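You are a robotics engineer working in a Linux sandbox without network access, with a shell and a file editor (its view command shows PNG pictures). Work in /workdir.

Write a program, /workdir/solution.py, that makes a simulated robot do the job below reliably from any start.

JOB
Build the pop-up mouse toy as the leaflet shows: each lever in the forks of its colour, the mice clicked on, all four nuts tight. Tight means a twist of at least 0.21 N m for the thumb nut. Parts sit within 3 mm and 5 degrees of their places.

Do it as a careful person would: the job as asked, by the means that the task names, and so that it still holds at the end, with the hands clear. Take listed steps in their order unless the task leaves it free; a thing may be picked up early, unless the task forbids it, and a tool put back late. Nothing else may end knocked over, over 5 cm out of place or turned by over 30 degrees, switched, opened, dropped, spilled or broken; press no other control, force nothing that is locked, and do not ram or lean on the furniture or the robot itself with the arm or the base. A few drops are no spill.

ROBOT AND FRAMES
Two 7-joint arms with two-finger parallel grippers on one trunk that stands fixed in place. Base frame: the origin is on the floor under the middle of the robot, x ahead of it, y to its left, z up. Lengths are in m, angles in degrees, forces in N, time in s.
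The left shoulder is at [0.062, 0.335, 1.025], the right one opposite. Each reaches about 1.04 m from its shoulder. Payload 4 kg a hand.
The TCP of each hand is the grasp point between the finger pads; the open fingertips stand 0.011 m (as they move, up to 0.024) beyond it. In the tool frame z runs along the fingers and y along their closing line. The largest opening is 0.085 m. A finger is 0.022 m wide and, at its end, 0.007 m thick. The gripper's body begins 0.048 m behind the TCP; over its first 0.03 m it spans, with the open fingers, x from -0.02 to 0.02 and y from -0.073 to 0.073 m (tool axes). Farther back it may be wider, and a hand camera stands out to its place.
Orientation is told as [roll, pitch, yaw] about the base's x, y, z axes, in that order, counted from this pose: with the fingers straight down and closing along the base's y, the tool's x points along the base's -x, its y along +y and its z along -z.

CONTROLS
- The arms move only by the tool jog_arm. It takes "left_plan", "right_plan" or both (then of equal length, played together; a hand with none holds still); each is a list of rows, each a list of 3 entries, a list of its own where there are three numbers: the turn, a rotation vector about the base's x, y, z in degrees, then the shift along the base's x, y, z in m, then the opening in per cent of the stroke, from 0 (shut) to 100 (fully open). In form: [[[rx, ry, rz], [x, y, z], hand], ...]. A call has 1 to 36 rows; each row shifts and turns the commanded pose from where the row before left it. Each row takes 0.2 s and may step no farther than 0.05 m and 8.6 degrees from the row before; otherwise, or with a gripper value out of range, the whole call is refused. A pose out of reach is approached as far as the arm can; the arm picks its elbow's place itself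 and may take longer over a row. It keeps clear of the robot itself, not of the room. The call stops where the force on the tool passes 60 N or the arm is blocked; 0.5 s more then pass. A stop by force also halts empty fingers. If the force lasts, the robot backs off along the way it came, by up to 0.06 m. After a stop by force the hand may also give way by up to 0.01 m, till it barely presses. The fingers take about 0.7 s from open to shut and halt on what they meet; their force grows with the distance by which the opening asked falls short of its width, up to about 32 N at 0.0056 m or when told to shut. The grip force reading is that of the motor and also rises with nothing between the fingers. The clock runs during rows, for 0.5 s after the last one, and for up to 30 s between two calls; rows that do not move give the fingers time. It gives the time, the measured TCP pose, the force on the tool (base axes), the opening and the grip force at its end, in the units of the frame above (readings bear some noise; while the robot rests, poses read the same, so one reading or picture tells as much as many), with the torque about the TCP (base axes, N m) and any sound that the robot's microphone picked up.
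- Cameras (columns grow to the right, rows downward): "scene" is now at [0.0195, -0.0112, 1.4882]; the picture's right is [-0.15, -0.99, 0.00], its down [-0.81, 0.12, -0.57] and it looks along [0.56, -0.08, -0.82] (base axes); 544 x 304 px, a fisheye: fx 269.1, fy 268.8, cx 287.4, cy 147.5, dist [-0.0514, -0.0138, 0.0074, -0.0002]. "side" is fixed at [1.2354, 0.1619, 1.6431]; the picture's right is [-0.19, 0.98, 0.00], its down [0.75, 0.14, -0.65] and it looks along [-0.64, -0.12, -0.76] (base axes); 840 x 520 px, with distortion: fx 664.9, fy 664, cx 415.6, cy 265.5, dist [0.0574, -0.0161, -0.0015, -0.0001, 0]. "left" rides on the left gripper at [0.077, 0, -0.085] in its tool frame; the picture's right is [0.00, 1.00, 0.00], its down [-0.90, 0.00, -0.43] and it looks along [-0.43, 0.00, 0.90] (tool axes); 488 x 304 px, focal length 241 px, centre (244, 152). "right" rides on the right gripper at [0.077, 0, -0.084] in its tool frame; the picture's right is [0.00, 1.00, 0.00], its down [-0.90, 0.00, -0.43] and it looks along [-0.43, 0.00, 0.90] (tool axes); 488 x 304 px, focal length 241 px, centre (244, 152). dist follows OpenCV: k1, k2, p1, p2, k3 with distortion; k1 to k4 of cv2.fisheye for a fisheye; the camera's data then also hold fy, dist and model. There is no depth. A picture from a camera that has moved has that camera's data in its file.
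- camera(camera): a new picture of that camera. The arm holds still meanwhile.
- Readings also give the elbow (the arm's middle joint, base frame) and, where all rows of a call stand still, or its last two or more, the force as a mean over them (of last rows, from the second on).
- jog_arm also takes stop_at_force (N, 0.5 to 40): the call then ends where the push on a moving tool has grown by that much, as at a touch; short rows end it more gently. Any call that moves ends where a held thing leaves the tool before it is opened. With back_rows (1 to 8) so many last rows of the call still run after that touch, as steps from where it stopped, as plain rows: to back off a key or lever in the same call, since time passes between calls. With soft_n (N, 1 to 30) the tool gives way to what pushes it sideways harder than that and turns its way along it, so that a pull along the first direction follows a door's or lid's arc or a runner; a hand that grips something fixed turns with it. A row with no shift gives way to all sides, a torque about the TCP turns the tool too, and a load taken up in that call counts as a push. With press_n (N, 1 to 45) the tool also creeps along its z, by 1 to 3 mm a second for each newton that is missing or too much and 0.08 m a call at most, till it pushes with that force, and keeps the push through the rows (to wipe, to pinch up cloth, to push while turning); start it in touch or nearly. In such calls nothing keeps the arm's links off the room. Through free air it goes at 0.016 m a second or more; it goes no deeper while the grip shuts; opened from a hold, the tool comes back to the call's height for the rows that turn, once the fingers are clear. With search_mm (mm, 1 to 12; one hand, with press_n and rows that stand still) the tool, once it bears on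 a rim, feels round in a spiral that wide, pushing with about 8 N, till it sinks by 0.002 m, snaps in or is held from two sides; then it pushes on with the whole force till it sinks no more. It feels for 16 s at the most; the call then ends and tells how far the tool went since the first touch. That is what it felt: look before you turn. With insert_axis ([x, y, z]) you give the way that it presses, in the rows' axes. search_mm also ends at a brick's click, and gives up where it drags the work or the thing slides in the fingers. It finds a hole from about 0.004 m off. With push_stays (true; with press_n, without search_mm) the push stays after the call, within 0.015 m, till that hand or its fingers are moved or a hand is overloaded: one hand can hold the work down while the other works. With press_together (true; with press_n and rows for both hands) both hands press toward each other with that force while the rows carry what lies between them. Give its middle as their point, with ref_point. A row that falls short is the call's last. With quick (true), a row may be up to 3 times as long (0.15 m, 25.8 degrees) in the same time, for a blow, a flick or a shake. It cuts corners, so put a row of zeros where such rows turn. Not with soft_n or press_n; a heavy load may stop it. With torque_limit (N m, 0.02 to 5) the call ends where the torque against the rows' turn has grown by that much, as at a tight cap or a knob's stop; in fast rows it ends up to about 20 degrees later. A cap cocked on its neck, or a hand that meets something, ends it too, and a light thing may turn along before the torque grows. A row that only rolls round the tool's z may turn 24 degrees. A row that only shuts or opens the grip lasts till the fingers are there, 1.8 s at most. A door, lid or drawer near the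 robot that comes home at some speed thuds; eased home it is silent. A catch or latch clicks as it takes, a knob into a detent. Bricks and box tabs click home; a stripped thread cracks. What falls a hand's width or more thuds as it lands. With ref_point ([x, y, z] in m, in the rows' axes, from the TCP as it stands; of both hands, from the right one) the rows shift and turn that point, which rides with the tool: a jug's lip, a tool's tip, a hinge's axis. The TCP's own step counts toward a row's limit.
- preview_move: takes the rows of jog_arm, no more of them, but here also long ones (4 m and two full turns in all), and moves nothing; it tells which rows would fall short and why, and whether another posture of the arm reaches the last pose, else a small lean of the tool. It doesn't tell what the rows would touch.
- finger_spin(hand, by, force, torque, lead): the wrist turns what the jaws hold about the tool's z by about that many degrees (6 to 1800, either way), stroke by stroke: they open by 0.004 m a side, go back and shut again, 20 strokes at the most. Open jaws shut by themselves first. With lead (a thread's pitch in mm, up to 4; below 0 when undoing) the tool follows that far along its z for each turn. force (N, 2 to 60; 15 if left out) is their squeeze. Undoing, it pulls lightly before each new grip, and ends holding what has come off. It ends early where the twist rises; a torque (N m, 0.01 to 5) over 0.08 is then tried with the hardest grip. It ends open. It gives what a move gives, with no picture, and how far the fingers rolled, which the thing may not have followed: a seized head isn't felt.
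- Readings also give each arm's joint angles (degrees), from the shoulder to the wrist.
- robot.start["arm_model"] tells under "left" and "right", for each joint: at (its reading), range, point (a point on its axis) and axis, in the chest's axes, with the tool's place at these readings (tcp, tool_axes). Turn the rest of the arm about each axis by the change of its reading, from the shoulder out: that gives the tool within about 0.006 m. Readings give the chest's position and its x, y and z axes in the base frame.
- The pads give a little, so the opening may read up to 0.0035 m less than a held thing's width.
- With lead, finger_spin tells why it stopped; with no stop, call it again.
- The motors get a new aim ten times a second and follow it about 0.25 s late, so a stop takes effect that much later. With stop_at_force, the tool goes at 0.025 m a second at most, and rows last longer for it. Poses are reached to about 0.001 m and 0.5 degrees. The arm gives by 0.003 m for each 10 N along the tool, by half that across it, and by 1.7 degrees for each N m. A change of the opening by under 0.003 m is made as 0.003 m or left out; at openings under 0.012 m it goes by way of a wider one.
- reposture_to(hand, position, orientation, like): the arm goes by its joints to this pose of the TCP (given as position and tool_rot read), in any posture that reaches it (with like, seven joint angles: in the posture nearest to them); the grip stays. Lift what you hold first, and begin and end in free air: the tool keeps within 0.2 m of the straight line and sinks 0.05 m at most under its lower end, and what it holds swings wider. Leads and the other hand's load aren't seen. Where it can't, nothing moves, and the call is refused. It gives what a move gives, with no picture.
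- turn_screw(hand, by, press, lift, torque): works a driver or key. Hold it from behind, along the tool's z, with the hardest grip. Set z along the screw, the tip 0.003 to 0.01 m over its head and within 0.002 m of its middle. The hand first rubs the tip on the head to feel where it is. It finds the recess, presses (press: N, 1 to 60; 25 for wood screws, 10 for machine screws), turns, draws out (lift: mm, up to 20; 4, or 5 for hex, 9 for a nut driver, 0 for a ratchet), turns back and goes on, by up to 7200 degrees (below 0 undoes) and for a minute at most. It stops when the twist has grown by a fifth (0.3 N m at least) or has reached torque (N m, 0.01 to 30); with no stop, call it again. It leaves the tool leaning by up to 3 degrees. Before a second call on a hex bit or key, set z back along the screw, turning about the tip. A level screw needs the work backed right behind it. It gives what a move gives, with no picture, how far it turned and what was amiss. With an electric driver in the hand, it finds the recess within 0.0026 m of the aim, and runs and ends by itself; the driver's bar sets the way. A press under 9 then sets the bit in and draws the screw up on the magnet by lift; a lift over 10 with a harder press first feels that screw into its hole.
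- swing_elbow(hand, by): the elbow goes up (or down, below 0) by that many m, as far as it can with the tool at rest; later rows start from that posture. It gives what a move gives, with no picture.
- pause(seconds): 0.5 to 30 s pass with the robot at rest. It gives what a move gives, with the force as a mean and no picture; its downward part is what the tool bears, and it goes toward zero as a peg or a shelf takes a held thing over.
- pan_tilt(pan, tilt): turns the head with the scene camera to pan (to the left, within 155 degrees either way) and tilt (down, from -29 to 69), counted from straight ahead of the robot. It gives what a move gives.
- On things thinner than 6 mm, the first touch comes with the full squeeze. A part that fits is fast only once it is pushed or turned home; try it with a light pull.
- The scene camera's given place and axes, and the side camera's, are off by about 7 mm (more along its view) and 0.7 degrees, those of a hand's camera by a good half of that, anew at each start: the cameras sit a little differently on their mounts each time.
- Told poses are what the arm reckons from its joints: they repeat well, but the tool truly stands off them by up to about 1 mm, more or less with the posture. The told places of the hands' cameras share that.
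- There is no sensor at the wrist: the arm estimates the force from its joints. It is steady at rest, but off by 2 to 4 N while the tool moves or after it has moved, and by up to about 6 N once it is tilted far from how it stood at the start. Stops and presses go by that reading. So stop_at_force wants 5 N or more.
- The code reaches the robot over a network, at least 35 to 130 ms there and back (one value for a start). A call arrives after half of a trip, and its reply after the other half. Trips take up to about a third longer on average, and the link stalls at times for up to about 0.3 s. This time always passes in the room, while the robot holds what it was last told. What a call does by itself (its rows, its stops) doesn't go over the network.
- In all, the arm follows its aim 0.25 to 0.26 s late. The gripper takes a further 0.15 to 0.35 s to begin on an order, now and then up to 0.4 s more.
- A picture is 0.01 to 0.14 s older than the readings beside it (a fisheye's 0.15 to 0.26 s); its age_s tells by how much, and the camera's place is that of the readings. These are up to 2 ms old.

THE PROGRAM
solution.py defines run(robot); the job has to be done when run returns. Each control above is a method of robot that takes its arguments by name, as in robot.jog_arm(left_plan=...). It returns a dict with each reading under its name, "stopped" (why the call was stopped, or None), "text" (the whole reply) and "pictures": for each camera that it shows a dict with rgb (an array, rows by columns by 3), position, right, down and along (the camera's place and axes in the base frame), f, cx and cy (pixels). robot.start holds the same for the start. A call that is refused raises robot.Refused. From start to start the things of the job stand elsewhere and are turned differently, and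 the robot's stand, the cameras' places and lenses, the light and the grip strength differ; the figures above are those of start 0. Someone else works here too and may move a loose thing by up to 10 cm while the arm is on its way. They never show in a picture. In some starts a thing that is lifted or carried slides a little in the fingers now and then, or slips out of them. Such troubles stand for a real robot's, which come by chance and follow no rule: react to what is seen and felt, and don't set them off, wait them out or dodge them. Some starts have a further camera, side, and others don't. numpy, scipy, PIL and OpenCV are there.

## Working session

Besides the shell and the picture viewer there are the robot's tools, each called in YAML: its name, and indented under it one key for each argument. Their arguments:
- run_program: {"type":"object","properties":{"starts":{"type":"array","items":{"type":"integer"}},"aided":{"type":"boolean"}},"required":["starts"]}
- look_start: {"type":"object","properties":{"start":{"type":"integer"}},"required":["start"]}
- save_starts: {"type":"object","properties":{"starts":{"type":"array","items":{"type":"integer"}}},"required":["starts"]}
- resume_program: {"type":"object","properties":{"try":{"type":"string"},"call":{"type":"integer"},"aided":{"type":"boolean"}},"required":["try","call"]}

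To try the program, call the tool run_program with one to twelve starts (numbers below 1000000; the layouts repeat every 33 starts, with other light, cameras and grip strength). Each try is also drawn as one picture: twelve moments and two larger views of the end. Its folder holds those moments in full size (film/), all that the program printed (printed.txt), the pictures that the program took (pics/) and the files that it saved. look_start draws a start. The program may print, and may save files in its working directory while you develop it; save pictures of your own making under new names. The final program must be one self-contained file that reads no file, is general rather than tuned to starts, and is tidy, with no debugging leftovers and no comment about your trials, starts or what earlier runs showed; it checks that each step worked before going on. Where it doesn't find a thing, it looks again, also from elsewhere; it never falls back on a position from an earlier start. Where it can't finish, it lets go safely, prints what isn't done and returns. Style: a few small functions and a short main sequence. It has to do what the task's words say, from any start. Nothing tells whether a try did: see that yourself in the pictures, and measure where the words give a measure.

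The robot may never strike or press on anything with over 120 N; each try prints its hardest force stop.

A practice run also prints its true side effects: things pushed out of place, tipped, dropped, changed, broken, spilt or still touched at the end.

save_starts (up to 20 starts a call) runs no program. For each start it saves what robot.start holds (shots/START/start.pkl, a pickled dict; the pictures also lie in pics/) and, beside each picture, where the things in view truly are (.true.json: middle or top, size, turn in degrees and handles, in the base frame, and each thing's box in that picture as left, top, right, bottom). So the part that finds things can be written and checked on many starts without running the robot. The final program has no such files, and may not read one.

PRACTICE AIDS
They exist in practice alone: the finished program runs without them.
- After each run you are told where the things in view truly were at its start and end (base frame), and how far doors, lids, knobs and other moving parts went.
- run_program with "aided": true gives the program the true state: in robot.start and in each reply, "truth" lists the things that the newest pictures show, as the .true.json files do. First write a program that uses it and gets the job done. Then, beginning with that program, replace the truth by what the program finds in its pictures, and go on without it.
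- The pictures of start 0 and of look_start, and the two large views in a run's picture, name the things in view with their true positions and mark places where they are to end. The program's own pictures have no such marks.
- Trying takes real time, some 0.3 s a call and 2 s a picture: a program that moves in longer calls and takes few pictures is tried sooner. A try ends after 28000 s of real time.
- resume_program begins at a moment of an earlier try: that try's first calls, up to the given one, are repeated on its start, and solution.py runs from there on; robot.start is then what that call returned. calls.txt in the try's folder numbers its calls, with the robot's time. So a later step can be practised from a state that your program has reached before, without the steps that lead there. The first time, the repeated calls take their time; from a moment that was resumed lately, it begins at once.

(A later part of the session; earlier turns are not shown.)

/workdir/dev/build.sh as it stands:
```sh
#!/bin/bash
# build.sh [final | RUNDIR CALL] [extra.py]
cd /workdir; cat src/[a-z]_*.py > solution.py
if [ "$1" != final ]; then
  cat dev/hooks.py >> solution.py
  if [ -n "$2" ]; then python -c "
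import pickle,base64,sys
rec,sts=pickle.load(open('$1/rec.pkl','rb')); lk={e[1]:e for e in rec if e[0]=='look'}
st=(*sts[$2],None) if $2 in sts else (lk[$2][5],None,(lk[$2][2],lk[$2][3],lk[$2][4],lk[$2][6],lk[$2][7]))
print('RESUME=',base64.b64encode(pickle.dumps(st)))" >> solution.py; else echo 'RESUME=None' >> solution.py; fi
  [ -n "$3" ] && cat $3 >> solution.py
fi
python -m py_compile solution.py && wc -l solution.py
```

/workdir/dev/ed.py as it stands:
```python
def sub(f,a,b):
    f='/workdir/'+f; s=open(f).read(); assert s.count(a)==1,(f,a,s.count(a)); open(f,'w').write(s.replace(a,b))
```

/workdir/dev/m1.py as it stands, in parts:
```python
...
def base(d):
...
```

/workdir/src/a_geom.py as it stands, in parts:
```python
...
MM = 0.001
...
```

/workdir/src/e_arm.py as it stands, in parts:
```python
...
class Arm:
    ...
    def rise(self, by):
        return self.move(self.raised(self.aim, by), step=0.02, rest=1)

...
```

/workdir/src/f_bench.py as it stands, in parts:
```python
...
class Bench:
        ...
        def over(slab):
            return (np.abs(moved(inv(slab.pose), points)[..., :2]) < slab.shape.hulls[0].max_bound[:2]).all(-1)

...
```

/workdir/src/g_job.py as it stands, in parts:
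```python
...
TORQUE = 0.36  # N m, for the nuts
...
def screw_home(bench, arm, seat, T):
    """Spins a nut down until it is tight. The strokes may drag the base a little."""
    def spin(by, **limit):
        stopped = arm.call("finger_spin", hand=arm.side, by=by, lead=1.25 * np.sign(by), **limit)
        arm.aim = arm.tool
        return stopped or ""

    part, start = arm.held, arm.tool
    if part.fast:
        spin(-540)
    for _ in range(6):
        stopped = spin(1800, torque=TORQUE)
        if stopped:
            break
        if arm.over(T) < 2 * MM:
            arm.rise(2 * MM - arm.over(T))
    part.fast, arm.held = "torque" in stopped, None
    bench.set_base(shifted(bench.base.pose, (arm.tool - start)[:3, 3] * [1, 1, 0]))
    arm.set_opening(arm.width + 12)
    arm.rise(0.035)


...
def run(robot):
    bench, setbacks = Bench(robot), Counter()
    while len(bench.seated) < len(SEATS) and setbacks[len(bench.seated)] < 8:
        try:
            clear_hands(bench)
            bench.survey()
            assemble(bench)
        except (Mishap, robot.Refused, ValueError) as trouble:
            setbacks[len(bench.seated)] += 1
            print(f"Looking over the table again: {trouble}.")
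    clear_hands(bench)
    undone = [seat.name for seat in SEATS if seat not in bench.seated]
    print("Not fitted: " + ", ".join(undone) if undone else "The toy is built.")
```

```bash
cd /workdir/dev; python - <<'E'
from ed import sub
sub('src/g_job.py','''    part, start = arm.held, arm.tool
    if part.fast:
        spin(-540)
    for _ in range(6):
        stopped = spin(1800, torque=TORQUE)
        if stopped:
            break
        if arm.over(T) < 2 * MM:
            arm.rise(2 * MM - arm.over(T))
    part.fast, arm.held = "torque" in stopped, None
''','''    part, start, jammed = arm.held, arm.tool, arm.held.fast
    for _ in range(7):
        if jammed:
            spin(-540)
        stopped = spin(1800, torque=TORQUE)
        jammed = "torque" in stopped and min(arm.over(T), arm.over(start) + 9 * MM) > 4.5 * MM
        if stopped and not jammed:
            break
        if arm.over(T) < 2 * MM:
            arm.rise(2 * MM - arm.over(T))
    part.fast, arm.held = "torque" in stopped and not jammed, None
''')
sub('src/g_job.py','"""Spins a nut down until it is tight. The strokes may drag the base a little."""','"""Spins a nut down until it is tight on the board; one that jams higher up is first undone. The strokes may drag the base."""')
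sub('src/g_job.py','setbacks[len(bench.seated)] < 8','setbacks[len(bench.seated)] < 10')
E
cd ..; dev/build.sh
```

```text
1767 solution.py
```

run_program:
  starts: [149,150,151,153,157,158]
  aided: false

```text
start 149: the program ran to its end; ended at 1769 s after 582 calls; force stops 0; side effects: none; picture: runs/025_start149/film.png
truly, at the start (base frame, m): toy base middle [0.585, -0.041, 0.795], turned -91.0 degrees; red paddle lever middle [0.604, 0.233, 0.78], turned -90.0 degrees; green paddle lever middle [0.396, 0.275, 0.767], turned 7.0 degrees; blue paddle lever middle [0.604, 0.169, 0.78], turned -90.0 degrees; white paddle lever middle [0.604, 0.297, 0.78], turned -90.0 degrees; wooden spacer middle [0.419, -0.144, 0.778], turned -166.0 degrees; wooden spacer middle [0.54, -0.313, 0.783], turned -90.0 degrees; wooden spacer middle [0.54, -0.377, 0.783], turned -90.0 degrees; wooden spacer middle [0.385, -0.353, 0.778], turned -102.0 degrees; cheese board middle [0.635, -0.345, 0.775], turned -90.0 degrees; mouse head middle [0.617, 0.38, 0.765], turned -173.0 degrees; mouse head middle [0.47, 0.297, 0.768], turned -90.0 degrees; mouse head middle [0.493, 0.422, 0.76], turned -123.0 degrees; mouse head middle [0.442, 0.448, 0.76], turned 162.0 degrees; thumb nut middle [0.532, -0.224, 0.763], turned 61.0 degrees; thumb nut middle [0.716, -0.121, 0.757], turned 65.0 degrees
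truly, at the end (base frame, m): toy base middle [0.584, -0.039, 0.795], turned -91.0 degrees; red paddle lever middle [0.551, 0.03, 0.795], turned -90.0 degrees; green paddle lever middle [0.55, -0.016, 0.795], turned -90.0 degrees; blue paddle lever middle [0.549, -0.062, 0.795], turned -91.0 degrees; white paddle lever middle [0.549, -0.108, 0.795], turned -91.0 degrees; wooden spacer middle [0.635, 0.064, 0.792], turned 112.0 degrees; wooden spacer middle [0.632, -0.144, 0.792], turned -37.0 degrees; wooden spacer middle [0.567, 0.066, 0.792], turned -37.0 degrees; wooden spacer middle [0.564, -0.142, 0.792], turned -128.0 degrees; cheese board middle [0.6, -0.04, 0.824], turned -91.0 degrees; mouse head middle [0.606, -0.016, 0.815], turned -91.0 degrees; mouse head middle [0.607, 0.029, 0.814], turned -90.0 degrees; mouse head middle [0.605, -0.063, 0.814], turned -92.0 degrees; mouse head middle [0.605, -0.108, 0.814], turned -91.0 degrees; thumb nut middle [0.632, -0.143, 0.835], turned 165.0 degrees; thumb nut middle [0.635, 0.065, 0.835], turned -2.0 degrees
Looking over the table again: stopped in row 8 (left hand): the held thing left the tool; the commanded pose is now the measured one.
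The toy is built.

start 150: the program ran to its end; ended at 1664 s after 824 calls; force stops 0; side effects: toy mouse3 on the floor; picture: runs/025_start150/film.png
truly, at the start (base frame, m): toy base middle [0.65, -0.09, 0.795], turned -90.0 degrees; red paddle lever middle [0.654, 0.183, 0.78], turned -90.0 degrees; green paddle lever middle [0.482, 0.383, 0.774], turned 5.0 degrees; blue paddle lever middle [0.654, 0.119, 0.78], turned -90.0 degrees; white paddle lever middle [0.654, 0.247, 0.78], turned -90.0 degrees; wooden spacer middle [0.518, -0.16, 0.778], turned -22.0 degrees; wooden spacer middle [0.59, -0.363, 0.783], turned -90.0 degrees; wooden spacer middle [0.59, -0.427, 0.783], turned -90.0 degrees; wooden spacer middle [0.749, -0.236, 0.778], turned 34.0 degrees; cheese board middle [0.685, -0.395, 0.775], turned -90.0 degrees; mouse head middle [0.644, 0.423, 0.76], turned 133.0 degrees; mouse head middle [0.52, 0.247, 0.768], turned -90.0 degrees; mouse head middle [0.43, 0.245, 0.76], turned -161.0 degrees; mouse head middle [0.589, 0.405, 0.76], turned 146.0 degrees; thumb nut middle [0.453, -0.366, 0.76], turned -165.0 degrees; thumb nut middle [0.489, -0.437, 0.762], turned -92.0 degrees
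truly, at the end (base frame, m): toy base middle [0.674, -0.089, 0.795], turned -88.0 degrees; red paddle lever middle [0.637, -0.022, 0.795], turned -87.0 degrees; green paddle lever middle [0.64, -0.067, 0.795], turned -88.0 degrees; blue paddle lever middle [0.642, -0.114, 0.795], turned -88.0 degrees; white paddle lever middle [0.643, -0.159, 0.795], turned -87.0 degrees; wooden spacer middle [0.539, -0.336, 0.783], turned 14.0 degrees; wooden spacer middle [0.59, -0.363, 0.783], turned -90.0 degrees; wooden spacer middle [0.59, -0.427, 0.783], turned -90.0 degrees; wooden spacer middle [0.749, -0.236, 0.778], turned 34.0 degrees; cheese board middle [0.685, -0.395, 0.775], turned -90.0 degrees; mouse head middle [0.698, -0.112, 0.815], turned -89.0 degrees; mouse head middle [0.693, -0.019, 0.814], turned -86.0 degrees; mouse head middle [0.137, -0.638, 0.01], turned -106.0 degrees; mouse head middle [0.696, -0.065, 0.815], turned -88.0 degrees; thumb nut middle [0.453, -0.366, 0.76], turned -165.0 degrees; thumb nut middle [0.489, -0.437, 0.762], turned -92.0 degrees
Looking over the table again: stopped in row 20 (left hand): the held thing left the tool; the commanded pose is now the measured one.
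Looking over the table again: no mouse is to be seen.
Looking over the table again: no mouse is to be seen.
Looking over the table again: no mouse is to be seen.
Looking over the table again: the toy has been pushed back to show what lies under its paddles.
Looking over the table again: no mouse is to be seen.
Looking over the table again: the mouse is not where it was.
Looking over the table again: no mouse is to be seen.
Looking over the table again: the mouse is not where it was.
Looking over the table again: no mouse is to be seen.
Looking over the table again: the toy has been pushed back to show what lies under its paddles.
Not fitted: mouse on the white lever, rear left spacer, rear right spacer, front left spacer, front right spacer, cheese board, rear left nut, rear right nut, front left nut, front right nut

start 151: the program ran to its end; ended at 1560 s after 459 calls; force stops 0; side effects: none; picture: runs/025_start151/film.png
truly, at the start (base frame, m): toy base middle [0.606, -0.024, 0.795], turned -73.0 degrees; red paddle lever middle [0.604, 0.233, 0.78], turned -90.0 degrees; green paddle lever middle [0.643, 0.441, 0.766], turned 117.0 degrees; blue paddle lever middle [0.604, 0.169, 0.78], turned -90.0 degrees; white paddle lever middle [0.604, 0.297, 0.78], turned -90.0 degrees; wooden spacer middle [0.459, -0.058, 0.778], turned -154.0 degrees; wooden spacer middle [0.54, -0.313, 0.783], turned -90.0 degrees; wooden spacer middle [0.54, -0.377, 0.783], turned -90.0 degrees; wooden spacer middle [0.389, -0.352, 0.778], turned -47.0 degrees; cheese board middle [0.635, -0.345, 0.775], turned -90.0 degrees; mouse head middle [0.472, 0.447, 0.761], turned 4.0 degrees; mouse head middle [0.47, 0.297, 0.768], turned -90.0 degrees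; mouse head middle [0.437, 0.013, 0.76], turned -112.0 degrees; mouse head middle [0.387, 0.254, 0.761], turned -44.0 degrees; thumb nut middle [0.493, -0.199, 0.76], turned 74.0 degrees; thumb nut middle [0.399, -0.143, 0.757], turned 93.0 degrees
truly, at the end (base frame, m): toy base middle [0.608, -0.023, 0.795], turned -74.0 degrees; red paddle lever middle [0.557, 0.034, 0.795], turned -74.0 degrees; green paddle lever middle [0.569, -0.011, 0.795], turned -74.0 degrees; blue paddle lever middle [0.582, -0.055, 0.795], turned -74.0 degrees; white paddle lever middle [0.594, -0.098, 0.795], turned -74.0 degrees; wooden spacer middle [0.628, 0.09, 0.792], turned 138.0 degrees; wooden spacer middle [0.684, -0.109, 0.792], turned -81.0 degrees; wooden spacer middle [0.562, 0.072, 0.792], turned -19.0 degrees; wooden spacer middle [0.618, -0.128, 0.792], turned -33.0 degrees; cheese board middle [0.624, -0.019, 0.824], turned -74.0 degrees; mouse head middle [0.648, -0.083, 0.815], turned -74.0 degrees; mouse head middle [0.623, 0.005, 0.814], turned -73.0 degrees; mouse head middle [0.61, 0.05, 0.814], turned -74.0 degrees; mouse head middle [0.636, -0.039, 0.814], turned -73.0 degrees; thumb nut middle [0.628, 0.091, 0.835], turned 166.0 degrees; thumb nut middle [0.562, 0.072, 0.835], turned 92.0 degrees
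The toy is built.

start 153: the program ran to its end; ended at 1891 s after 621 calls; force stops 0; side effects: none; picture: runs/025_start153/film.png
truly, at the start (base frame, m): toy base middle [0.58, 0.068, 0.795], turned -87.0 degrees; red paddle lever middle [0.604, 0.333, 0.78], turned -90.0 degrees; green paddle lever middle [0.579, 0.547, 0.773], turned -179.0 degrees; blue paddle lever middle [0.604, 0.269, 0.78], turned -90.0 degrees; white paddle lever middle [0.604, 0.397, 0.78], turned -90.0 degrees; wooden spacer middle [0.555, -0.451, 0.778], turned -96.0 degrees; wooden spacer middle [0.54, -0.213, 0.783], turned -90.0 degrees; wooden spacer middle [0.54, -0.277, 0.783], turned -90.0 degrees; wooden spacer middle [0.679, -0.404, 0.778], turned -141.0 degrees; cheese board middle [0.635, -0.245, 0.775], turned -90.0 degrees; mouse head middle [0.489, 0.574, 0.76], turned 105.0 degrees; mouse head middle [0.47, 0.397, 0.768], turned -90.0 degrees; mouse head middle [0.426, 0.108, 0.76], turned 180.0 degrees; mouse head middle [0.7, 0.123, 0.761], turned 108.0 degrees; thumb nut middle [0.457, -0.287, 0.762], turned -47.0 degrees; thumb nut middle [0.399, -0.291, 0.757], turned -171.0 degrees
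truly, at the end (base frame, m): toy base middle [0.579, 0.069, 0.795], turned -87.0 degrees; red paddle lever middle [0.543, 0.135, 0.795], turned -87.0 degrees; green paddle lever middle [0.545, 0.09, 0.795], turned -88.0 degrees; blue paddle lever middle [0.546, 0.044, 0.795], turned -88.0 degrees; white paddle lever middle [0.548, -0.002, 0.795], turned -88.0 degrees; wooden spacer middle [0.566, -0.036, 0.792], turned -82.0 degrees; wooden spacer middle [0.625, 0.174, 0.792], turned -95.0 degrees; wooden spacer middle [0.634, -0.032, 0.792], turned 17.0 degrees; wooden spacer middle [0.557, 0.172, 0.792], turned -146.0 degrees; cheese board middle [0.595, 0.069, 0.824], turned -87.0 degrees; mouse head middle [0.604, 0.0, 0.815], turned -87.0 degrees; mouse head middle [0.602, 0.046, 0.815], turned -88.0 degrees; mouse head middle [0.601, 0.092, 0.815], turned -87.0 degrees; mouse head middle [0.598, 0.138, 0.814], turned -87.0 degrees; thumb nut middle [0.634, -0.033, 0.835], turned -51.0 degrees; thumb nut middle [0.557, 0.172, 0.835], turned -178.0 degrees
Looking over the table again: stopped in row 15 (left hand): the held thing left the tool; the commanded pose is now the measured one.
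Looking over the table again: the mouse is not where it was.
Looking over the table again: stopped in row 5 (left hand): the held thing left the tool; the commanded pose is now the measured one.
The toy is built.

start 157: the program ran to its end; ended at 1867 s after 598 calls; force stops 0; side effects: none; picture: runs/025_start157/film.png
truly, at the start (base frame, m): toy base middle [0.65, 0.01, 0.795], turned -90.0 degrees; red paddle lever middle [0.644, 0.277, 0.78], turned -96.0 degrees; green paddle lever middle [0.568, 0.457, 0.778], turned -18.0 degrees; blue paddle lever middle [0.637, 0.206, 0.78], turned 81.0 degrees; white paddle lever middle [0.651, 0.341, 0.78], turned -96.0 degrees; wooden spacer middle [0.539, -0.122, 0.778], turned 179.0 degrees; wooden spacer middle [0.59, -0.263, 0.783], turned -90.0 degrees; wooden spacer middle [0.59, -0.327, 0.783], turned -90.0 degrees; wooden spacer middle [0.57, -0.4, 0.783], turned 115.0 degrees; cheese board middle [0.685, -0.295, 0.775], turned -90.0 degrees; mouse head middle [0.492, 0.446, 0.766], turned -34.0 degrees; mouse head middle [0.517, 0.354, 0.768], turned -96.0 degrees; mouse head middle [0.761, 0.102, 0.76], turned 102.0 degrees; mouse head middle [0.482, 0.02, 0.761], turned -126.0 degrees; thumb nut middle [0.481, -0.1, 0.757], turned 55.0 degrees; thumb nut middle [0.436, -0.378, 0.757], turned 121.0 degrees
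truly, at the end (base frame, m): toy base middle [0.648, 0.01, 0.795], turned -93.0 degrees; red paddle lever middle [0.617, 0.081, 0.795], turned -93.0 degrees; green paddle lever middle [0.615, 0.035, 0.795], turned -93.0 degrees; blue paddle lever middle [0.613, -0.011, 0.795], turned -93.0 degrees; white paddle lever middle [0.611, -0.058, 0.795], turned -93.0 degrees; wooden spacer middle [0.635, 0.114, 0.792], turned -131.0 degrees; wooden spacer middle [0.703, 0.112, 0.792], turned -36.0 degrees; wooden spacer middle [0.693, -0.096, 0.792], turned -101.0 degrees; wooden spacer middle [0.625, -0.093, 0.792], turned -146.0 degrees; cheese board middle [0.664, 0.008, 0.824], turned -93.0 degrees; mouse head middle [0.667, -0.061, 0.815], turned -92.0 degrees; mouse head middle [0.669, -0.014, 0.815], turned -93.0 degrees; mouse head middle [0.673, 0.078, 0.814], turned -94.0 degrees; mouse head middle [0.671, 0.032, 0.815], turned -92.0 degrees; thumb nut middle [0.703, 0.112, 0.835], turned 27.0 degrees; thumb nut middle [0.625, -0.093, 0.835], turned 132.0 degrees
Looking over the table again: stopped in row 12 (left hand): the held thing left the tool; the commanded pose is now the measured one.
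Looking over the table again: stopped in row 7 (right hand): the held thing left the tool; the commanded pose is now the measured one.
The toy is built.

start 158: the program ran to its end; ended at 1619 s after 488 calls; force stops 0; side effects: none; picture: runs/025_start158/film.png
truly, at the start (base frame, m): toy base middle [0.655, -0.033, 0.795], turned -86.0 degrees; red paddle lever middle [0.654, 0.233, 0.78], turned -90.0 degrees; green paddle lever middle [0.449, 0.209, 0.768], turned 179.0 degrees; blue paddle lever middle [0.625, 0.141, 0.779], turned 99.0 degrees; white paddle lever middle [0.654, 0.297, 0.78], turned -90.0 degrees; wooden spacer middle [0.784, -0.134, 0.778], turned -22.0 degrees; wooden spacer middle [0.59, -0.313, 0.783], turned -90.0 degrees; wooden spacer middle [0.59, -0.377, 0.783], turned -90.0 degrees; wooden spacer middle [0.554, -0.463, 0.783], turned -165.0 degrees; cheese board middle [0.685, -0.345, 0.775], turned -90.0 degrees; mouse head middle [0.59, 0.449, 0.76], turned 85.0 degrees; mouse head middle [0.52, 0.297, 0.768], turned -90.0 degrees; mouse head middle [0.452, 0.437, 0.761], turned -12.0 degrees; mouse head middle [0.465, 0.06, 0.761], turned 103.0 degrees; thumb nut middle [0.471, -0.108, 0.757], turned 151.0 degrees; thumb nut middle [0.481, -0.247, 0.763], turned 18.0 degrees
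truly, at the end (base frame, m): toy base middle [0.649, -0.032, 0.795], turned -87.0 degrees; red paddle lever middle [0.611, 0.036, 0.795], turned -87.0 degrees; green paddle lever middle [0.614, -0.011, 0.795], turned -87.0 degrees; blue paddle lever middle [0.617, -0.056, 0.795], turned -87.0 degrees; white paddle lever middle [0.619, -0.102, 0.795], turned -87.0 degrees; wooden spacer middle [0.692, 0.075, 0.792], turned 6.0 degrees; wooden spacer middle [0.705, -0.133, 0.792], turned -109.0 degrees; wooden spacer middle [0.624, 0.071, 0.792], turned -62.0 degrees; wooden spacer middle [0.637, -0.137, 0.792], turned -146.0 degrees; cheese board middle [0.665, -0.031, 0.824], turned -87.0 degrees; mouse head middle [0.672, -0.053, 0.814], turned -87.0 degrees; mouse head middle [0.67, -0.008, 0.815], turned -87.0 degrees; mouse head middle [0.675, -0.099, 0.815], turned -87.0 degrees; mouse head middle [0.667, 0.039, 0.814], turned -87.0 degrees; thumb nut middle [0.692, 0.075, 0.835], turned 138.0 degrees; thumb nut middle [0.705, -0.133, 0.835], turned 17.0 degrees
Looking over the table again: stopped in row 14 (left hand): the held thing left the tool; the commanded pose is now the measured one.
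The toy is built.
```

```bash
cd /workdir; export OMP_NUM_THREADS=1 OPENBLAS_NUM_THREADS=1; grep -n -B14 -A6 "held thing left" runs/025_start150/log.txt | cut -c1-260 | head -60; for r in runs/025_*; do echo "# $r"; grep -B2 "^  #.*held thing left" $r/log.txt | cut -c1-200; done
```

```text
364-    settle mouse 0.76 0.1s
365-    settle mouse 0.75 0.1s
366-    settle mouse 0.50 0.3s
367-    settle mouse 0.67 0.3s
368-see_part mouse [665.3 296.4 755.0 -0.0 0.1 172.9] d[0.1 0.0 -0.0][0.1 -0.0 0.2] 
369-    settle lever tray 0.89 0.0s
370-see_around 0.1s lever tray d[-0.1 0.1 0.4][0.0 0.2 -0.0]
371-plan 0.2s mouse left w22 pick [664.8 292.9 782.1 179.9 -10.0 82.9] lean 10 put [648.7 -63.2 827.9 -179.8 -10.4 -89.5] lean 10 final True
372-- grip
373-  #204 t389 jog_ar l 4  p[665.0 293.0 832.5] r[0.2 9.8 -97.1] F[0.1 -0.6 -0.4] M[0.26 0.10 0.03] g36.0 q[28 56 42 69 -27 65 -72]  
374-  #205 t390 jog_ar l 2  p[664.6 293.4 807.6] r[0.2 9.9 -97.1] F[0.2 -0.9 -1.4] M[0.15 -0.06 -0.03] g36.0 q[28 58 43 70 -29 63 -71]  
375-  #206 t393 jog_ar l 8 {'stop_at_force': 7} p[664.7 292.8 782.2] r[0.1 10.3 -97.1] F[0.7 -0.8 0.1] M[0.12 -0.05 0.02] g36.0 q[28 60 42 70 -30 60 -71]  
376-  #207 t394 jog_ar l 3  p[664.6 292.6 782.0] r[0.1 10.3 -97.1] F[0.7 -0.9 0.2] M[0.12 -0.03 0.00] g22.1 q[28 60 42 70 -30 60 -71]  
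377-- line_up
378:  #208 t399 jog_ar l 28  p[652.6 29.3 887.9] r[2.9 4.0 135.5] F[0.5 -0.1 -1.3] M[0.08 0.25 0.15] g0.0 q[29 55 10 49 -13 75 25] STOP row 20 (left hand): the held thing left the tool heard: thud
379:!! line_up: Mishap stopped in row 20 (left hand): the held thing left the tool; the commanded pose is now the measured one
380:!! build: Mishap stopped in row 20 (left hand): the held thing left the tool; the commanded pose is now the measured one
381-- clear_hands
382-  #209 t400 jog_ar l 3  p[652.7 29.1 888.4] r[2.9 4.1 135.6] F[0.3 -0.1 -1.2] M[0.03 0.26 0.15] g6.0 q[29 54 10 49 -13 74 25]  heard: thud, thud, thud, thud
383-  #210 t401 jog_ar l 1  p[652.7 29.1 888.4] r[2.9 4.1 135.6] F[0.3 -0.1 -1.2] M[0.04 0.26 0.14] g6.0 q[29 54 10 49 -13 74 25]  
384-  #211 t405 repost l   p[400.0 560.2 999.9] r[0.0 0.0 -155.3] F[1.2 -0.9 -0.3] M[0.25 0.09 0.07] g6.0 q[-39 17 -6 96 2 68 8]  
385-  #212 t406 jog_ar r 3  p[400.3 -559.9 999.9] r[0.0 0.2 155.3] F[-0.4 -0.6 2.2] M[0.21 -0.11 0.01] g85.2 q[-22 16 17 96 -5 68 15]  
386-  #213 t407 jog_ar r 1  p[400.3 -559.9 999.9] r[0.0 0.2 155.3] F[-0.4 -0.7 2.2] M[0.22 -0.12 0.03] g85.2 q[-22 16 17 96 -5 68 15]  
# runs/025_start149
  #144 t252 jog_ar l 3  p[656.7 297.1 791.5] r[-0.3 10.1 -179.8] F[-0.3 0.8 2.0] M[-0.15 -0.10 -0.25] g11.9 q[15 49 20 85 -22 40 13]  
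- line_up
  #145 t255 jog_ar l 16  p[631.3 109.0 886.5] r[0.0 10.2 179.8] F[-2.0 0.4 1.1] M[-0.10 -0.32 -0.23] g0.0 q[37 44 26 76 -17 55 -10] STOP row 8 (left hand): the held thing left the tool 
# runs/025_start150
  #207 t394 jog_ar l 3  p[664.6 292.6 782.0] r[0.1 10.3 -97.1] F[0.7 -0.9 0.2] M[0.12 -0.03 0.00] g22.1 q[28 60 42 70 -30 60 -71]  
- line_up
  #208 t399 jog_ar l 28  p[652.6 29.3 887.9] r[2.9 4.0 135.5] F[0.5 -0.1 -1.3] M[0.08 0.25 0.15] g0.0 q[29 55 10 49 -13 75 25] STOP row 20 (left hand): the held thing left the tool heard: thud
# runs/025_start151
  #275 t499 jog_ar r 4  p[647.7 -84.1 855.1] r[0.4 -0.4 -74.1] F[-0.9 -0.3 -0.6] M[0.04 -0.04 -0.07] g36.5 q[21 54 -5 56 5 70 80]  
  #276 t501 jog_ar r 3  p[647.4 -84.3 855.3] r[-0.1 -0.2 -74.1] F[-2.3 -0.8 1.1] M[0.11 -0.23 -0.04] g0.0 q[20 54 -6 55 5 70 80]  
  #277 t501 jog_ar r 2  p[647.3 -83.9 857.8] r[0.0 -0.2 -74.1] F[-0.9 -1.2 0.4] M[0.18 -0.09 -0.06] g0.0 q[20 54 -6 55 5 71 80] STOP row 1 (right hand): the held thing left the tool 
# runs/025_start153
  #235 t431 jog_ar l 3  p[492.2 578.2 777.8] r[-0.1 -39.2 -125.7] F[1.1 -2.6 -1.3] M[-0.14 0.28 -0.52] g21.2 q[-27 73 31 45 -35 106 -4]  
- set_down
  #236 t434 jog_ar l 27  p[472.0 108.9 891.7] r[8.4 6.4 -139.3] F[0.7 0.3 0.7] M[-0.24 0.17 -0.08] g0.0 q[50 26 27 107 -15 39 -56] STOP row 15 (left hand): the held thing left the tool 
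--
  #379 t717 jog_ar l 3  p[536.8 -210.9 812.8] r[0.2 10.1 149.3] F[1.9 0.1 -0.7] M[-0.33 0.15 -0.17] g19.2 q[43 64 -21 46 25 63 -30]  
- line_up
  #380 t719 jog_ar l 15  p[545.8 -170.4 918.0] r[0.4 9.9 149.6] F[0.9 0.1 -1.1] M[-0.07 0.07 -0.13] g0.0 q[39 55 -22 46 22 72 -26] STOP row 5 (left hand): the held thing left the tool 
# runs/025_start157
  #97 t194 jog_ar l 3  p[618.4 208.3 789.7] r[0.3 -10.9 170.2] F[0.3 -0.2 0.6] M[0.31 0.16 0.04] g12.0 q[20 59 20 62 -18 73 9]  
- line_up
  #98 t197 jog_ar l 28  p[624.7 119.6 894.4] r[2.1 -1.7 102.3] F[-0.6 0.5 1.8] M[0.05 -0.16 -0.04] g0.0 q[23 49 6 59 -4 75 60] STOP row 12 (left hand): the held thing left the tool 
--
  #410 t791 jog_ar r 3  p[571.5 -400.0 813.2] r[-0.1 -0.1 -157.4] F[1.7 0.2 1.5] M[-0.06 0.15 0.13] g20.0 q[9 45 29 91 -26 52 52]  
- line_up
  #411 t793 jog_ar r 12  p[601.8 -248.6 917.4] r[0.3 -0.4 -153.8] F[1.6 -0.3 -0.2] M[0.07 0.08 0.02] g0.0 q[26 41 32 76 -21 69 34] STOP row 7 (right hand): the held thing left the tool heard: thud
# runs/025_start158
  #241 t454 jog_ar l 3  p[455.5 437.1 776.9] r[0.0 -36.7 152.8] F[-0.7 2.0 -1.0] M[-0.21 0.19 0.20] g22.0 q[16 60 34 83 -8 74 42]  
- set_down
  #242 t458 jog_ar l 22  p[482.6 46.1 889.5] r[21.7 10.3 93.7] F[-1.9 1.3 -1.0] M[-0.38 -0.06 0.02] g0.0 q[26 46 7 72 -23 80 75] STOP row 14 (left hand): the held thing left the tool heard: thud
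```

View /workdir/runs/025_start150/film.png

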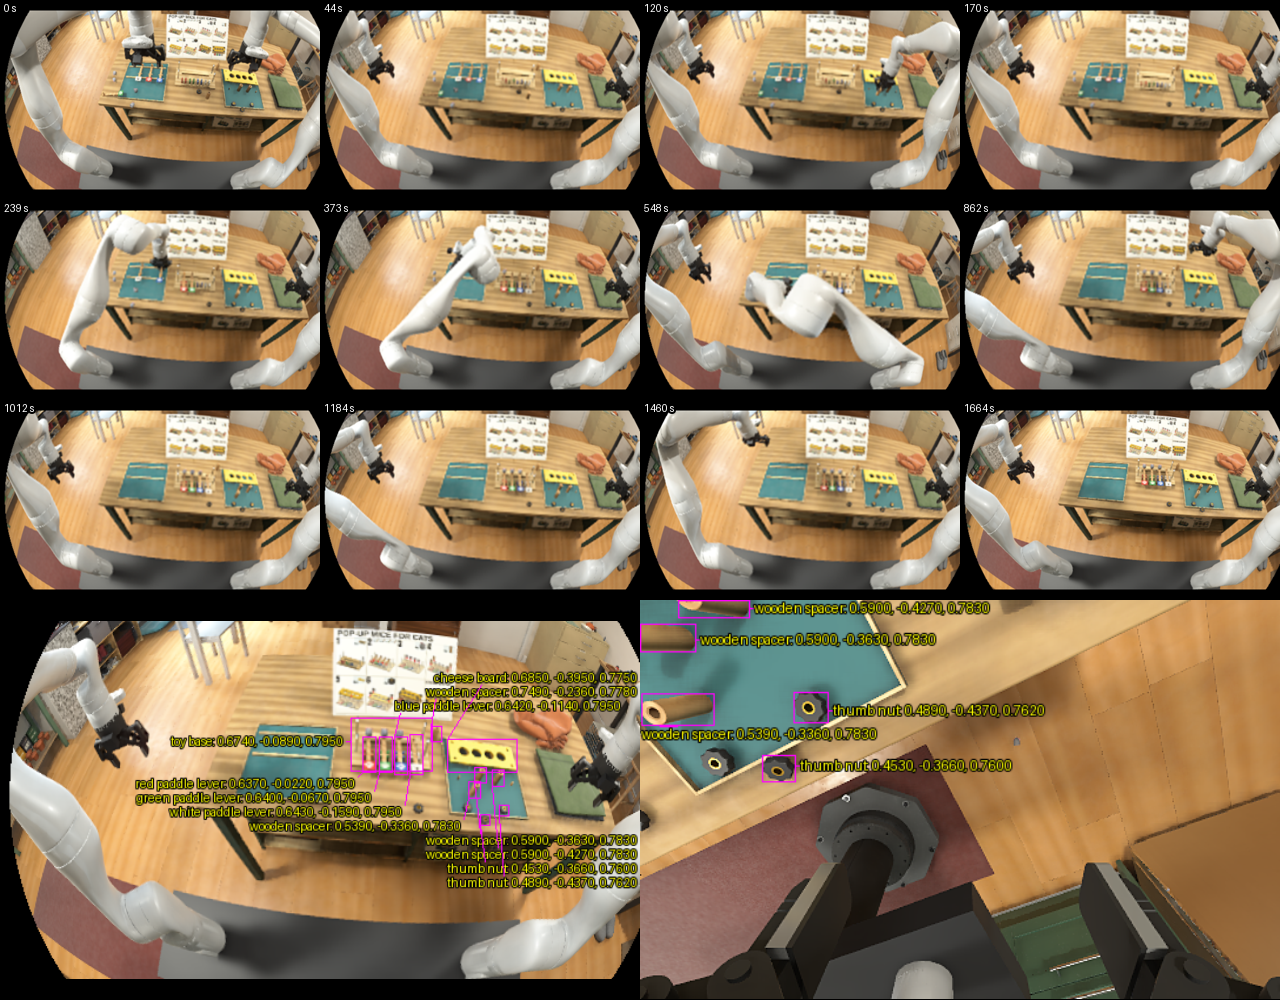

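```bash
cd /workdir/dev; export OMP_NUM_THREADS=1 OPENBLAS_NUM_THREADS=1; timeout 550 python ev.py $(cd ../runs; ls -d 025_* 021_* 023_*) 2>&1 | cut -c1-220
```

```text
## 021_start141
  SLIP board   #451 t770 jog_ar r 13  p[725.3 -200.5 884.6]
     @495 nut [659 464 762] base[ 41 388  13] t0/0 e569; nut [ 568 -100  758] base[ -69 -173    9] t1/0 e3 
  SLIP board   #504 t863 jog_ar r 13  p[737.3 -230.9 885.7]
     @548 nut [568 -99 757] base[ -69 -172    8] t6/0 e2; nut [659 464 762] base[ 41 388  12] t1/0 e569 
  !! plan: Mishap no way to move the nut #591
     @636 nut [ 568 -100  756] base[ -72 -173    7] t2/0 e3 
## 021_start142
  !! see_part: Mishap the nut is not where it was #458
     @503 nut [ 552 -544  760] base[ -48 -452    5] t18/21 e2 
## 021_start143
  !! see_part: Mishap the mouse is not where it was #248
     @293 mouse [ 787 -151  764] base[204 -36  16] t1/0 e0 
  SLIP board   #421 t794 jog_ar r 11  p[600.8 -22.0 884.3]
     @465 board [ 620 -141  768] base[ 43 -82  18] t6/48 e13 
  !! see_part: Mishap the board is not where it was #468
     @513  LACK ['board']
     @557  LACK ['board']
     @601 nut [ 509 -583  782] base[  88 -536   32] t112/22 e97 LACK ['board']
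     @645  LACK ['board']
     @689 board [ 624 -144  788] base[ 48 -83  38] t18/48 e7 
  !! see_part: Mishap the board is not where it was #692
     @737  LACK ['board']
## 021_start144
  !! see_part: Mishap the mouse is not where it was #278
     @323 nut [ 566 -312  763] base[ -78 -281   13] t4/0 e63; mouse [ 556 -263  769] base[ -89 -232   20] t8/0 e3 
## 021_start154
  SLIP nut   #502 t1392 jog_ar r 22  p[740.4 -74.0 891.8]
     @546 nut [717 -87 758] base[  88 -197    6] t3/180 e0 
## 021_start155
## 023_start145
  CHAOS nut row 5/12   #53 t117 jog_ar r 10  p[476.4 32.6 848.2]
     @98 nut [557 -34 757] base[-87  32   7] t3/0 e0 LACK ['mouse']
  CHAOS nut row 5/14   #107 t228 jog_ar r 10  p[521.4 128.6 887.4]
     @152 nut [544  51 756] base[-109  116    6] t4/0 e3 LACK ['mouse']
  SLIP blue lever   #249 t465 jog_ar l 10  p[667.1 94.4 888.1]
     @293 blue lever [674 123 780] base[ 33 202  32] t0/0 e2; nut [522 189 763] base[-126  251   15] t3/0 e3; mouse [ 832 -252  769] base[ 230 -153   19] t70/103 e312 
  CHAOS mouse row 9/13   #334 t627 jog_ar l 13  p[539.4 132.4 815.2]
     @379 mouse [604 279 766] base[-55 350  18] t84/88 e4; mouse [549 132 765] base[-93 198  17] t96/103 e4; nut [521 189 762] base[-127  251   14] t2/0 e3; mouse [ 831 -203  798] base[ 224 -105   48] t82/103 e440 
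  !! see_part: Mishap the mouse is not where it was #422
     @467 nut [521 190 762] base[-127  252   13] t6/0 e2; mouse [604 281 767] base[-55 351  19] t76/85 e3; mouse [ 524 -129  778] base[-90 -65  28] t124/2 e175 
  !! plan: Mishap no way to move the mouse #467
     @511 nut [522 190 763] base[-127  251   13] t4/0 e3; mouse [604 281 766] base[-55 351  17] t82/85 e3 LACK ['mouse']
  CHAOS mouse row 7/14   #520 t1006 jog_ar l 12  p[639.9 -55.7 887.0]
     @565 nut [522 189 764] base[-126  251   16] t3/0 e3; mouse [604 280 768] base[-54 351  22] t73/85 e3; mouse [570  68 760] base[-65 136  12] t85/85 e3 LACK ['mouse']
  nudge   #566 t1104 jog_ar l 17  p[593.4 74.0 836.7]
  !! see_part: Mishap the mouse is not where it was #574
     @619 mouse [604 281 766] base[-55 351  18] t82/85 e3; mouse [563  68 759] base[-72 136  10] t96/103 e1; nut [521 189 763] base[-127  252   14] t2/0 e3 LACK ['mouse']
  nudge   #620 t1218 jog_ar l 17  p[584.3 80.1 837.4]
  nudge   #638 t1273 jog_ar l 16  p[573.8 74.9 838.6]
     @780 nut [522 189 762] base[-126  252   14] t3/0 e3; mouse [ 833 -254  758] base[ 231 -155    9] t146/1 e248 
  !! plan: Mishap no way to move the mouse #780
     @824 nut [522 190 762] base[-127  252   13] t3/0 e3 LACK ['mouse']
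     @868 nut [522 189 763] base[-126  251   15] t3/0 e3 LACK ['mouse']
     @912 nut [521 190 762] base[-127  251   14] t2/0 e3; mouse [ 834 -212  778] base[ 228 -113   28] t82/1 e224 
  !! see_part: Mishap the mouse is not where it was #915
     @960 nut [521 190 762] base[-127  252   14] t7/0 e3 LACK ['mouse']
     @1004 nut [522 190 763] base[-127  252   14] t5/0 e3 LACK ['mouse']
     @1048 nut [522 189 763] base[-126  251   15] t3/0 e3 LACK ['mouse']
## 023_start146
  CHAOS red lever row 7/10   #51 t111 jog_ar l 10  p[616.1 74.3 887.3]
     @96 red lever [573  66 794] base[-33  69  45] t1/0 e2 
  CHAOS mouse row 14/19   #213 t396 jog_ar r 19  p[470.5 -91.1 806.0]
     @258 mouse [511 -15 757] base[-110    1    8] t98/103 e1 
  !! plan: Mishap no way to move the mouse #258
     @302 mouse [511 -15 757] base[-111    1    9] t97/103 e1 
  !! plan: Mishap no way to move the mouse #302
     @346 mouse [511 -15 758] base[-110    1    9] t101/103 e1 
  !! plan: Mishap no way to move the mouse #346
     @390 mouse [511 -15 757] base[-110    1    7] t98/103 e1 
  !! plan: Mishap no way to move the mouse #390
     @434 mouse [511 -15 757] base[-110    1    9] t98/103 e1 
  !! plan: Mishap no way to move the mouse #434
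     @478 mouse [511 -16 757] base[-110    1    9] t94/103 e1 
  !! plan: Mishap no way to move the mouse #478
     @522 mouse [510 -15 759] base[-111    1   10] t102/103 e2 
  !! see_part: Mishap the mouse is not where it was #523
## 023_start147
  CHAOS mouse row 8/18   #141 t276 jog_ar l 13  p[744.7 87.0 887.1]
     @186 nut [711 333 762] base[ 94 223  14] t4/0 e1; mouse [806 130 759] base[184  19  11] t108/103 e0 
  CHAOS mouse row 8/24   #195 t398 jog_ar l 13  p[681.5 352.6 890.8]
     @240 nut [711 332 763] base[ 95 222  14] t1/0 e1; mouse [535  42 776] base[-87 -64  26] t92/103 e392; mouse [836 293 759] base[218 180  11] t103/103 e1 
  !! plan: Mishap no way to move the mouse #240
     @284 nut [711 332 762] base[ 94 222  14] t0/0 e1; mouse [836 294 760] base[218 181  13] t102/103 e1 
  CHAOS mouse row 13/25   #386 t755 jog_ar l 18  p[565.9 463.1 887.9]
     @431 nut [712 332 763] base[ 95 222  15] t2/0 e0; mouse [564 387 766] base[-51 280  17] t100/103 e1 
     @529 nut [711 332 762] base[ 94 223  14] t2/0 e1; mouse [607 402 765] base[ -9 294  16] t97/103 e2 
     @576 nut [711 332 762] base[ 95 222  14] t2/0 e1; mouse [607 402 764] base[ -9 294  15] t96/103 e2 
  CHAOS spacer row 0/12   #633 t1253 jog_ar l 5  p[646.3 34.3 918.9]
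     @678 nut [711 332 762] base[ 94 222  14] t2/0 e1 
  CHAOS spacer row 5/10   #705 t1392 jog_ar r 10  p[672.0 3.1 917.6]
     @750 nut [712 332 763] base[ 95 222  15] t2/0 e0; spacer [704 -31 757] base[  79 -141    9] t90/90 e1 
  !! plan: Mishap no way to move the spacer #750
     @794 nut [712 332 762] base[ 94 223  13] t2/0 e0; spacer [704 -32 759] base[  79 -141   10] t89/90 e1 
  CHAOS spacer row 2/13   #871 t1730 jog_ar r 7  p[613.9 -154.4 917.8]
     @916 nut [711 332 762] base[ 95 221  13] t2/0 e1 
  CHAOS board row 0/12   #944 t1864 jog_ar r 5  p[667.5 -104.0 883.5]
     @989 nut [711 332 762] base[ 95 222  14] t1/0 e1 
  CHAOS nut row 10/13   #1045 t2127 jog_ar r 13  p[583.7 -112.5 812.6]
     @1090 nut [ 574 -129  763] base[ -53 -235   14] t1/0 e167 
  CHAOS nut row 0/14   #1116 t2276 jog_ar l 5  p[520.9 -208.7 890.4]
     @1161 nut [ 505 -287  759] base[-125 -392    8] t23/0 e337 
## 023_start148
  CHAOS mouse row 9/18   #63 t142 jog_ar r 14  p[593.1 193.7 888.2]
     @108 mouse [708 295 769] base[ 14 366  20] t1/0 e2; mouse [647 212 768] base[-45 281  20] t100/127 e3 
  CHAOS red lever row 7/10   #142 t299 jog_ar l 10  p[653.9 -1.5 886.8]
     @187 red lever [601  -2 796] base[-34  67  48] t1/0 e1; nut [ 568 -474  762] base[ -56 -406   16] t4/23 e78; mouse [708 295 770] base[ 66 367  21] t0/0 e2; mouse [647 213 769] base[  7 283  21] t105/127 e1 
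  SLIP blue lever   #231 t456 jog_ar l 11  p[664.4 -14.9 886.8]
     @275 nut [ 568 -474  761] base[ -57 -405    8] t4/23 e78; mouse [646 212 767] base[  6 283  19] t114/127 e2; mouse [708 295 770] base[ 67 367  23] t0/0 e2; blue lever [661  67 763] base[ 24 138  14] t116/119 e1 
     @331 blue lever [566 167 769] base[-73 235  21] t80/79 e1; nut [ 567 -474  762] base[ -57 -406   15] t3/23 e78; mouse [645 213 765] base[  5 282  17] t125/127 e2; mouse [708 295 769] base[ 66 367  22] t0/0 e2 
  nudge   #332 t662 jog_ar l 16  p[506.7 150.7 839.6]
  nudge   #350 t719 jog_ar l 18  p[620.4 231.6 832.0]
  !! grip: Mishap the fingers missed the blue lever #365
     @409 blue lever [552 152 769] base[-88 220  20] t80/79 e1; nut [ 567 -475  761] base[ -57 -407   16] t7/23 e78; mouse [646 213 765] base[  4 283  16] t126/127 e1; mouse [708 296 768] base[ 65 367  19] t1/0 e1 
  CHAOS blue lever row 12/20   #418 t860 jog_ar r 17  p[606.6 -344.5 902.0]
     @463 nut [ 568 -474  762] base[ -56 -406   16] t4/23 e78; nut [ 624 -285  761] base[  -4 -215   15] t2/0 e106; mouse [645 212 765] base[  4 282  17] t125/127 e2; mouse [708 296 770] base[ 65 367  21] t0/0 e1; blue l
     @524 blue lever [ 600 -322  769] base[ -28 -253   17] t17/17 e1; nut [ 567 -474  762] base[ -57 -405    8] t5/23 e78; nut [ 623 -284  760] base[  -6 -214    8] t2/0 e106; mouse [645 212 764] base[  6 283  17] t125/1
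  CHAOS white lever row 7/15   #563 t1159 jog_ar l 12  p[644.8 -95.7 886.2]
     @608 white lever [599  88 778] base[-38 157  30] t16/15 e1; nut [ 623 -285  760] base[  -5 -215   13] t3/0 e105; nut [ 568 -475  762] base[ -57 -407   15] t4/23 e77; mouse [645 213 765] base[  5 282  16] t126/127 e2
  CHAOS mouse row 14/29   #656 t1357 jog_ar r 19  p[580.7 161.0 889.6]
     @701 nut [ 567 -475  761] base[ -58 -407   15] t5/23 e78; nut [ 624 -285  761] base[  -6 -216   14] t3/0 e105; mouse [724 105 764] base[ 86 177  16] t126/127 e1; mouse [708 296 769] base[ 66 367  20] t2/0 e1 
  CHAOS mouse row 17/22   #723 t1504 jog_ar r 22  p[576.2 -311.3 811.2]
     @768 nut [ 568 -474  762] base[ -58 -405   11] t4/23 e78; nut [ 624 -285  761] base[  -6 -214   12] t2/0 e106; mouse [708 296 770] base[ 66 368  22] t1/0 e1; mouse [ 566 -303  769] base[ -63 -234   18] t2/0 e1 
  CHAOS mouse row 7/12   #775 t1600 jog_ar l 12  p[658.3 -1.3 886.3]
     @820 nut [ 623 -285  760] base[  -6 -215    7] t4/0 e105; nut [ 568 -474  762] base[ -58 -405    7] t4/23 e78; mouse [ 566 -303  768] base[ -63 -233   15] t2/0 e1; mouse [708 295 769] base[ 67 367  23] t0/0 e2; mous
  !! plan: Mishap no way to move the mouse #820
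     @864 nut [ 624 -285  761] base[  -6 -216   15] t3/0 e105; nut [ 568 -475  762] base[ -59 -407   17] t5/23 e78; mouse [708 296 768] base[ 66 367  18] t1/0 e1; mouse [ 566 -303  768] base[ -63 -235   22] t1/0 e0; mous
  !! plan: Mishap no way to move the mouse #864
     @908 nut [ 567 -475  761] base[ -58 -407   16] t8/23 e78; nut [ 623 -285  761] base[  -6 -216   14] t4/0 e105; mouse [708 296 769] base[ 66 367  19] t1/0 e1; mouse [ 566 -303  768] base[ -63 -235   22] t2/0 e0; mous
  !! plan: Mishap no way to move the mouse #908
     @952 nut [ 624 -285  761] base[  -6 -215   14] t2/0 e106; nut [ 568 -474  762] base[ -58 -406   15] t6/23 e78; mouse [708 296 770] base[ 66 367  21] t0/0 e1; mouse [ 566 -303  768] base[ -63 -234   21] t1/0 e0; mous
  CHAOS mouse row 0/11   #1075 t2126 jog_ar l 5  p[653.4 340.7 890.1]
     @1120 nut [ 567 -474  761] base[ -62 -405    8] t4/23 e78; nut [ 623 -285  760] base[  -8 -215    9] t3/0 e106 
  CHAOS nut row 3/9   #1279 t2502 jog_ar l 8  p[685.0 34.6 892.4]
     @1324 nut [610 211 763] base[-25 279  15] t1/0 e591; nut [ 567 -475  762] base[ -68 -406   14] t5/22 e78 
## 025_start149
  SLIP white lever   #145 t255 jog_ar l 16  p[631.3 109.0 886.5]
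     @189 nut [428 -77 758] base[-156  -39    8] t3 ? 
## 025_start150
  SLIP mouse   #208 t399 jog_ar l 28  p[652.6 29.3 887.9]
     @252 nut [ 472 -169  758] base[-155  -76    7] t0 ?; spacer [ 538 -337  782] base[ -91 -245   29] t1 ? LACK ['mouse']
     @416 nut [ 471 -169  757] base[-155  -76    7] t0 ?; spacer [ 538 -338  782] base[ -91 -246   30] t1 ? LACK ['mouse']
     @460 nut [ 471 -170  757] base[-156  -77    6] t2 ?; spacer [ 537 -338  782] base[ -92 -247   31] t1 ? LACK ['mouse']
     @504 nut [ 472 -169  758] base[-155  -77    8] t0 ?; spacer [ 537 -338  781] base[ -92 -246   31] t1 ? LACK ['mouse']
     @562 nut [ 471 -169  755] base[-196  -72    5] t1 ?; spacer [ 538 -337  782] base[-133 -243   30] t1 ? LACK ['mouse']
     @620 nut [ 472 -169  757] base[-165  -73    8] t1 ?; spacer [ 538 -338  782] base[-104 -244   32] t1 ?; mouse [344 -72 806] base[-289   28   56] t92 ? 
  !! see_part: Mishap the mouse is not where it was #623
     @668 nut [ 471 -169  757] base[-166  -73    6] t1 ?; spacer [ 538 -338  782] base[-106 -244   30] t1 ? LACK ['mouse']
     @712 nut [ 472 -170  757] base[-165  -73    7] t1 ?; spacer [ 537 -338  782] base[-106 -243   29] t1 ?; mouse [354 -29 804] base[-278   72   54] t90 ? 
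  !! see_part: Mishap the mouse is not where it was #715
     @760 nut [ 471 -168  755] base[-166  -72    5] t3 ?; spacer [ 538 -337  782] base[-105 -242   29] t1 ? LACK ['mouse']
     @804 nut [ 472 -169  757] base[-165  -73    7] t1 ?; spacer [ 538 -337  782] base[-104 -243   31] t0 ? LACK ['mouse']
## 025_start151
  SLIP mouse   #277 t501 jog_ar r 2  p[647.3 -83.9 857.8]
## 025_start153
  SLIP mouse   #236 t434 jog_ar l 27  p[472.0 108.9 891.7]
     @280 nut [424  28 759] base[-158  -33    8] t3 ?; mouse [499 193 760] base[-75 128  10] t88 ? 
  !! see_part: Mishap the mouse is not where it was #296
     @341 nut [424  28 758] base[-158  -33    7] t1 ?; mouse [ 477 -249  770] base[-118 -312   19] t3 ? 
  SLIP spacer   #380 t719 jog_ar l 15  p[545.8 -170.4 918.0]
     @424 nut [424  28 758] base[-158  -33    8] t2 ? 
## 025_start157
  SLIP blue lever   #98 t197 jog_ar l 28  p[624.7 119.6 894.4]
     @142 spacer [ 516 -328  783] base[-132 -339   37] t0 ?; blue lever [679 125 780] base[ 28 115  28] t0 ? 
  SLIP spacer   #411 t793 jog_ar r 12  p[601.8 -248.6 917.4]
     @455 spacer [ 542 -292  765] base[-108 -303   17] t89 ? 
## 025_start158
  SLIP mouse   #242 t458 jog_ar l 22  p[482.6 46.1 889.5]
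     @286 nut [ 519 -307  762] base[-153 -265   13] t0 ?; mouse [439 132 764] base[-203  178   13] t2 ? 
```

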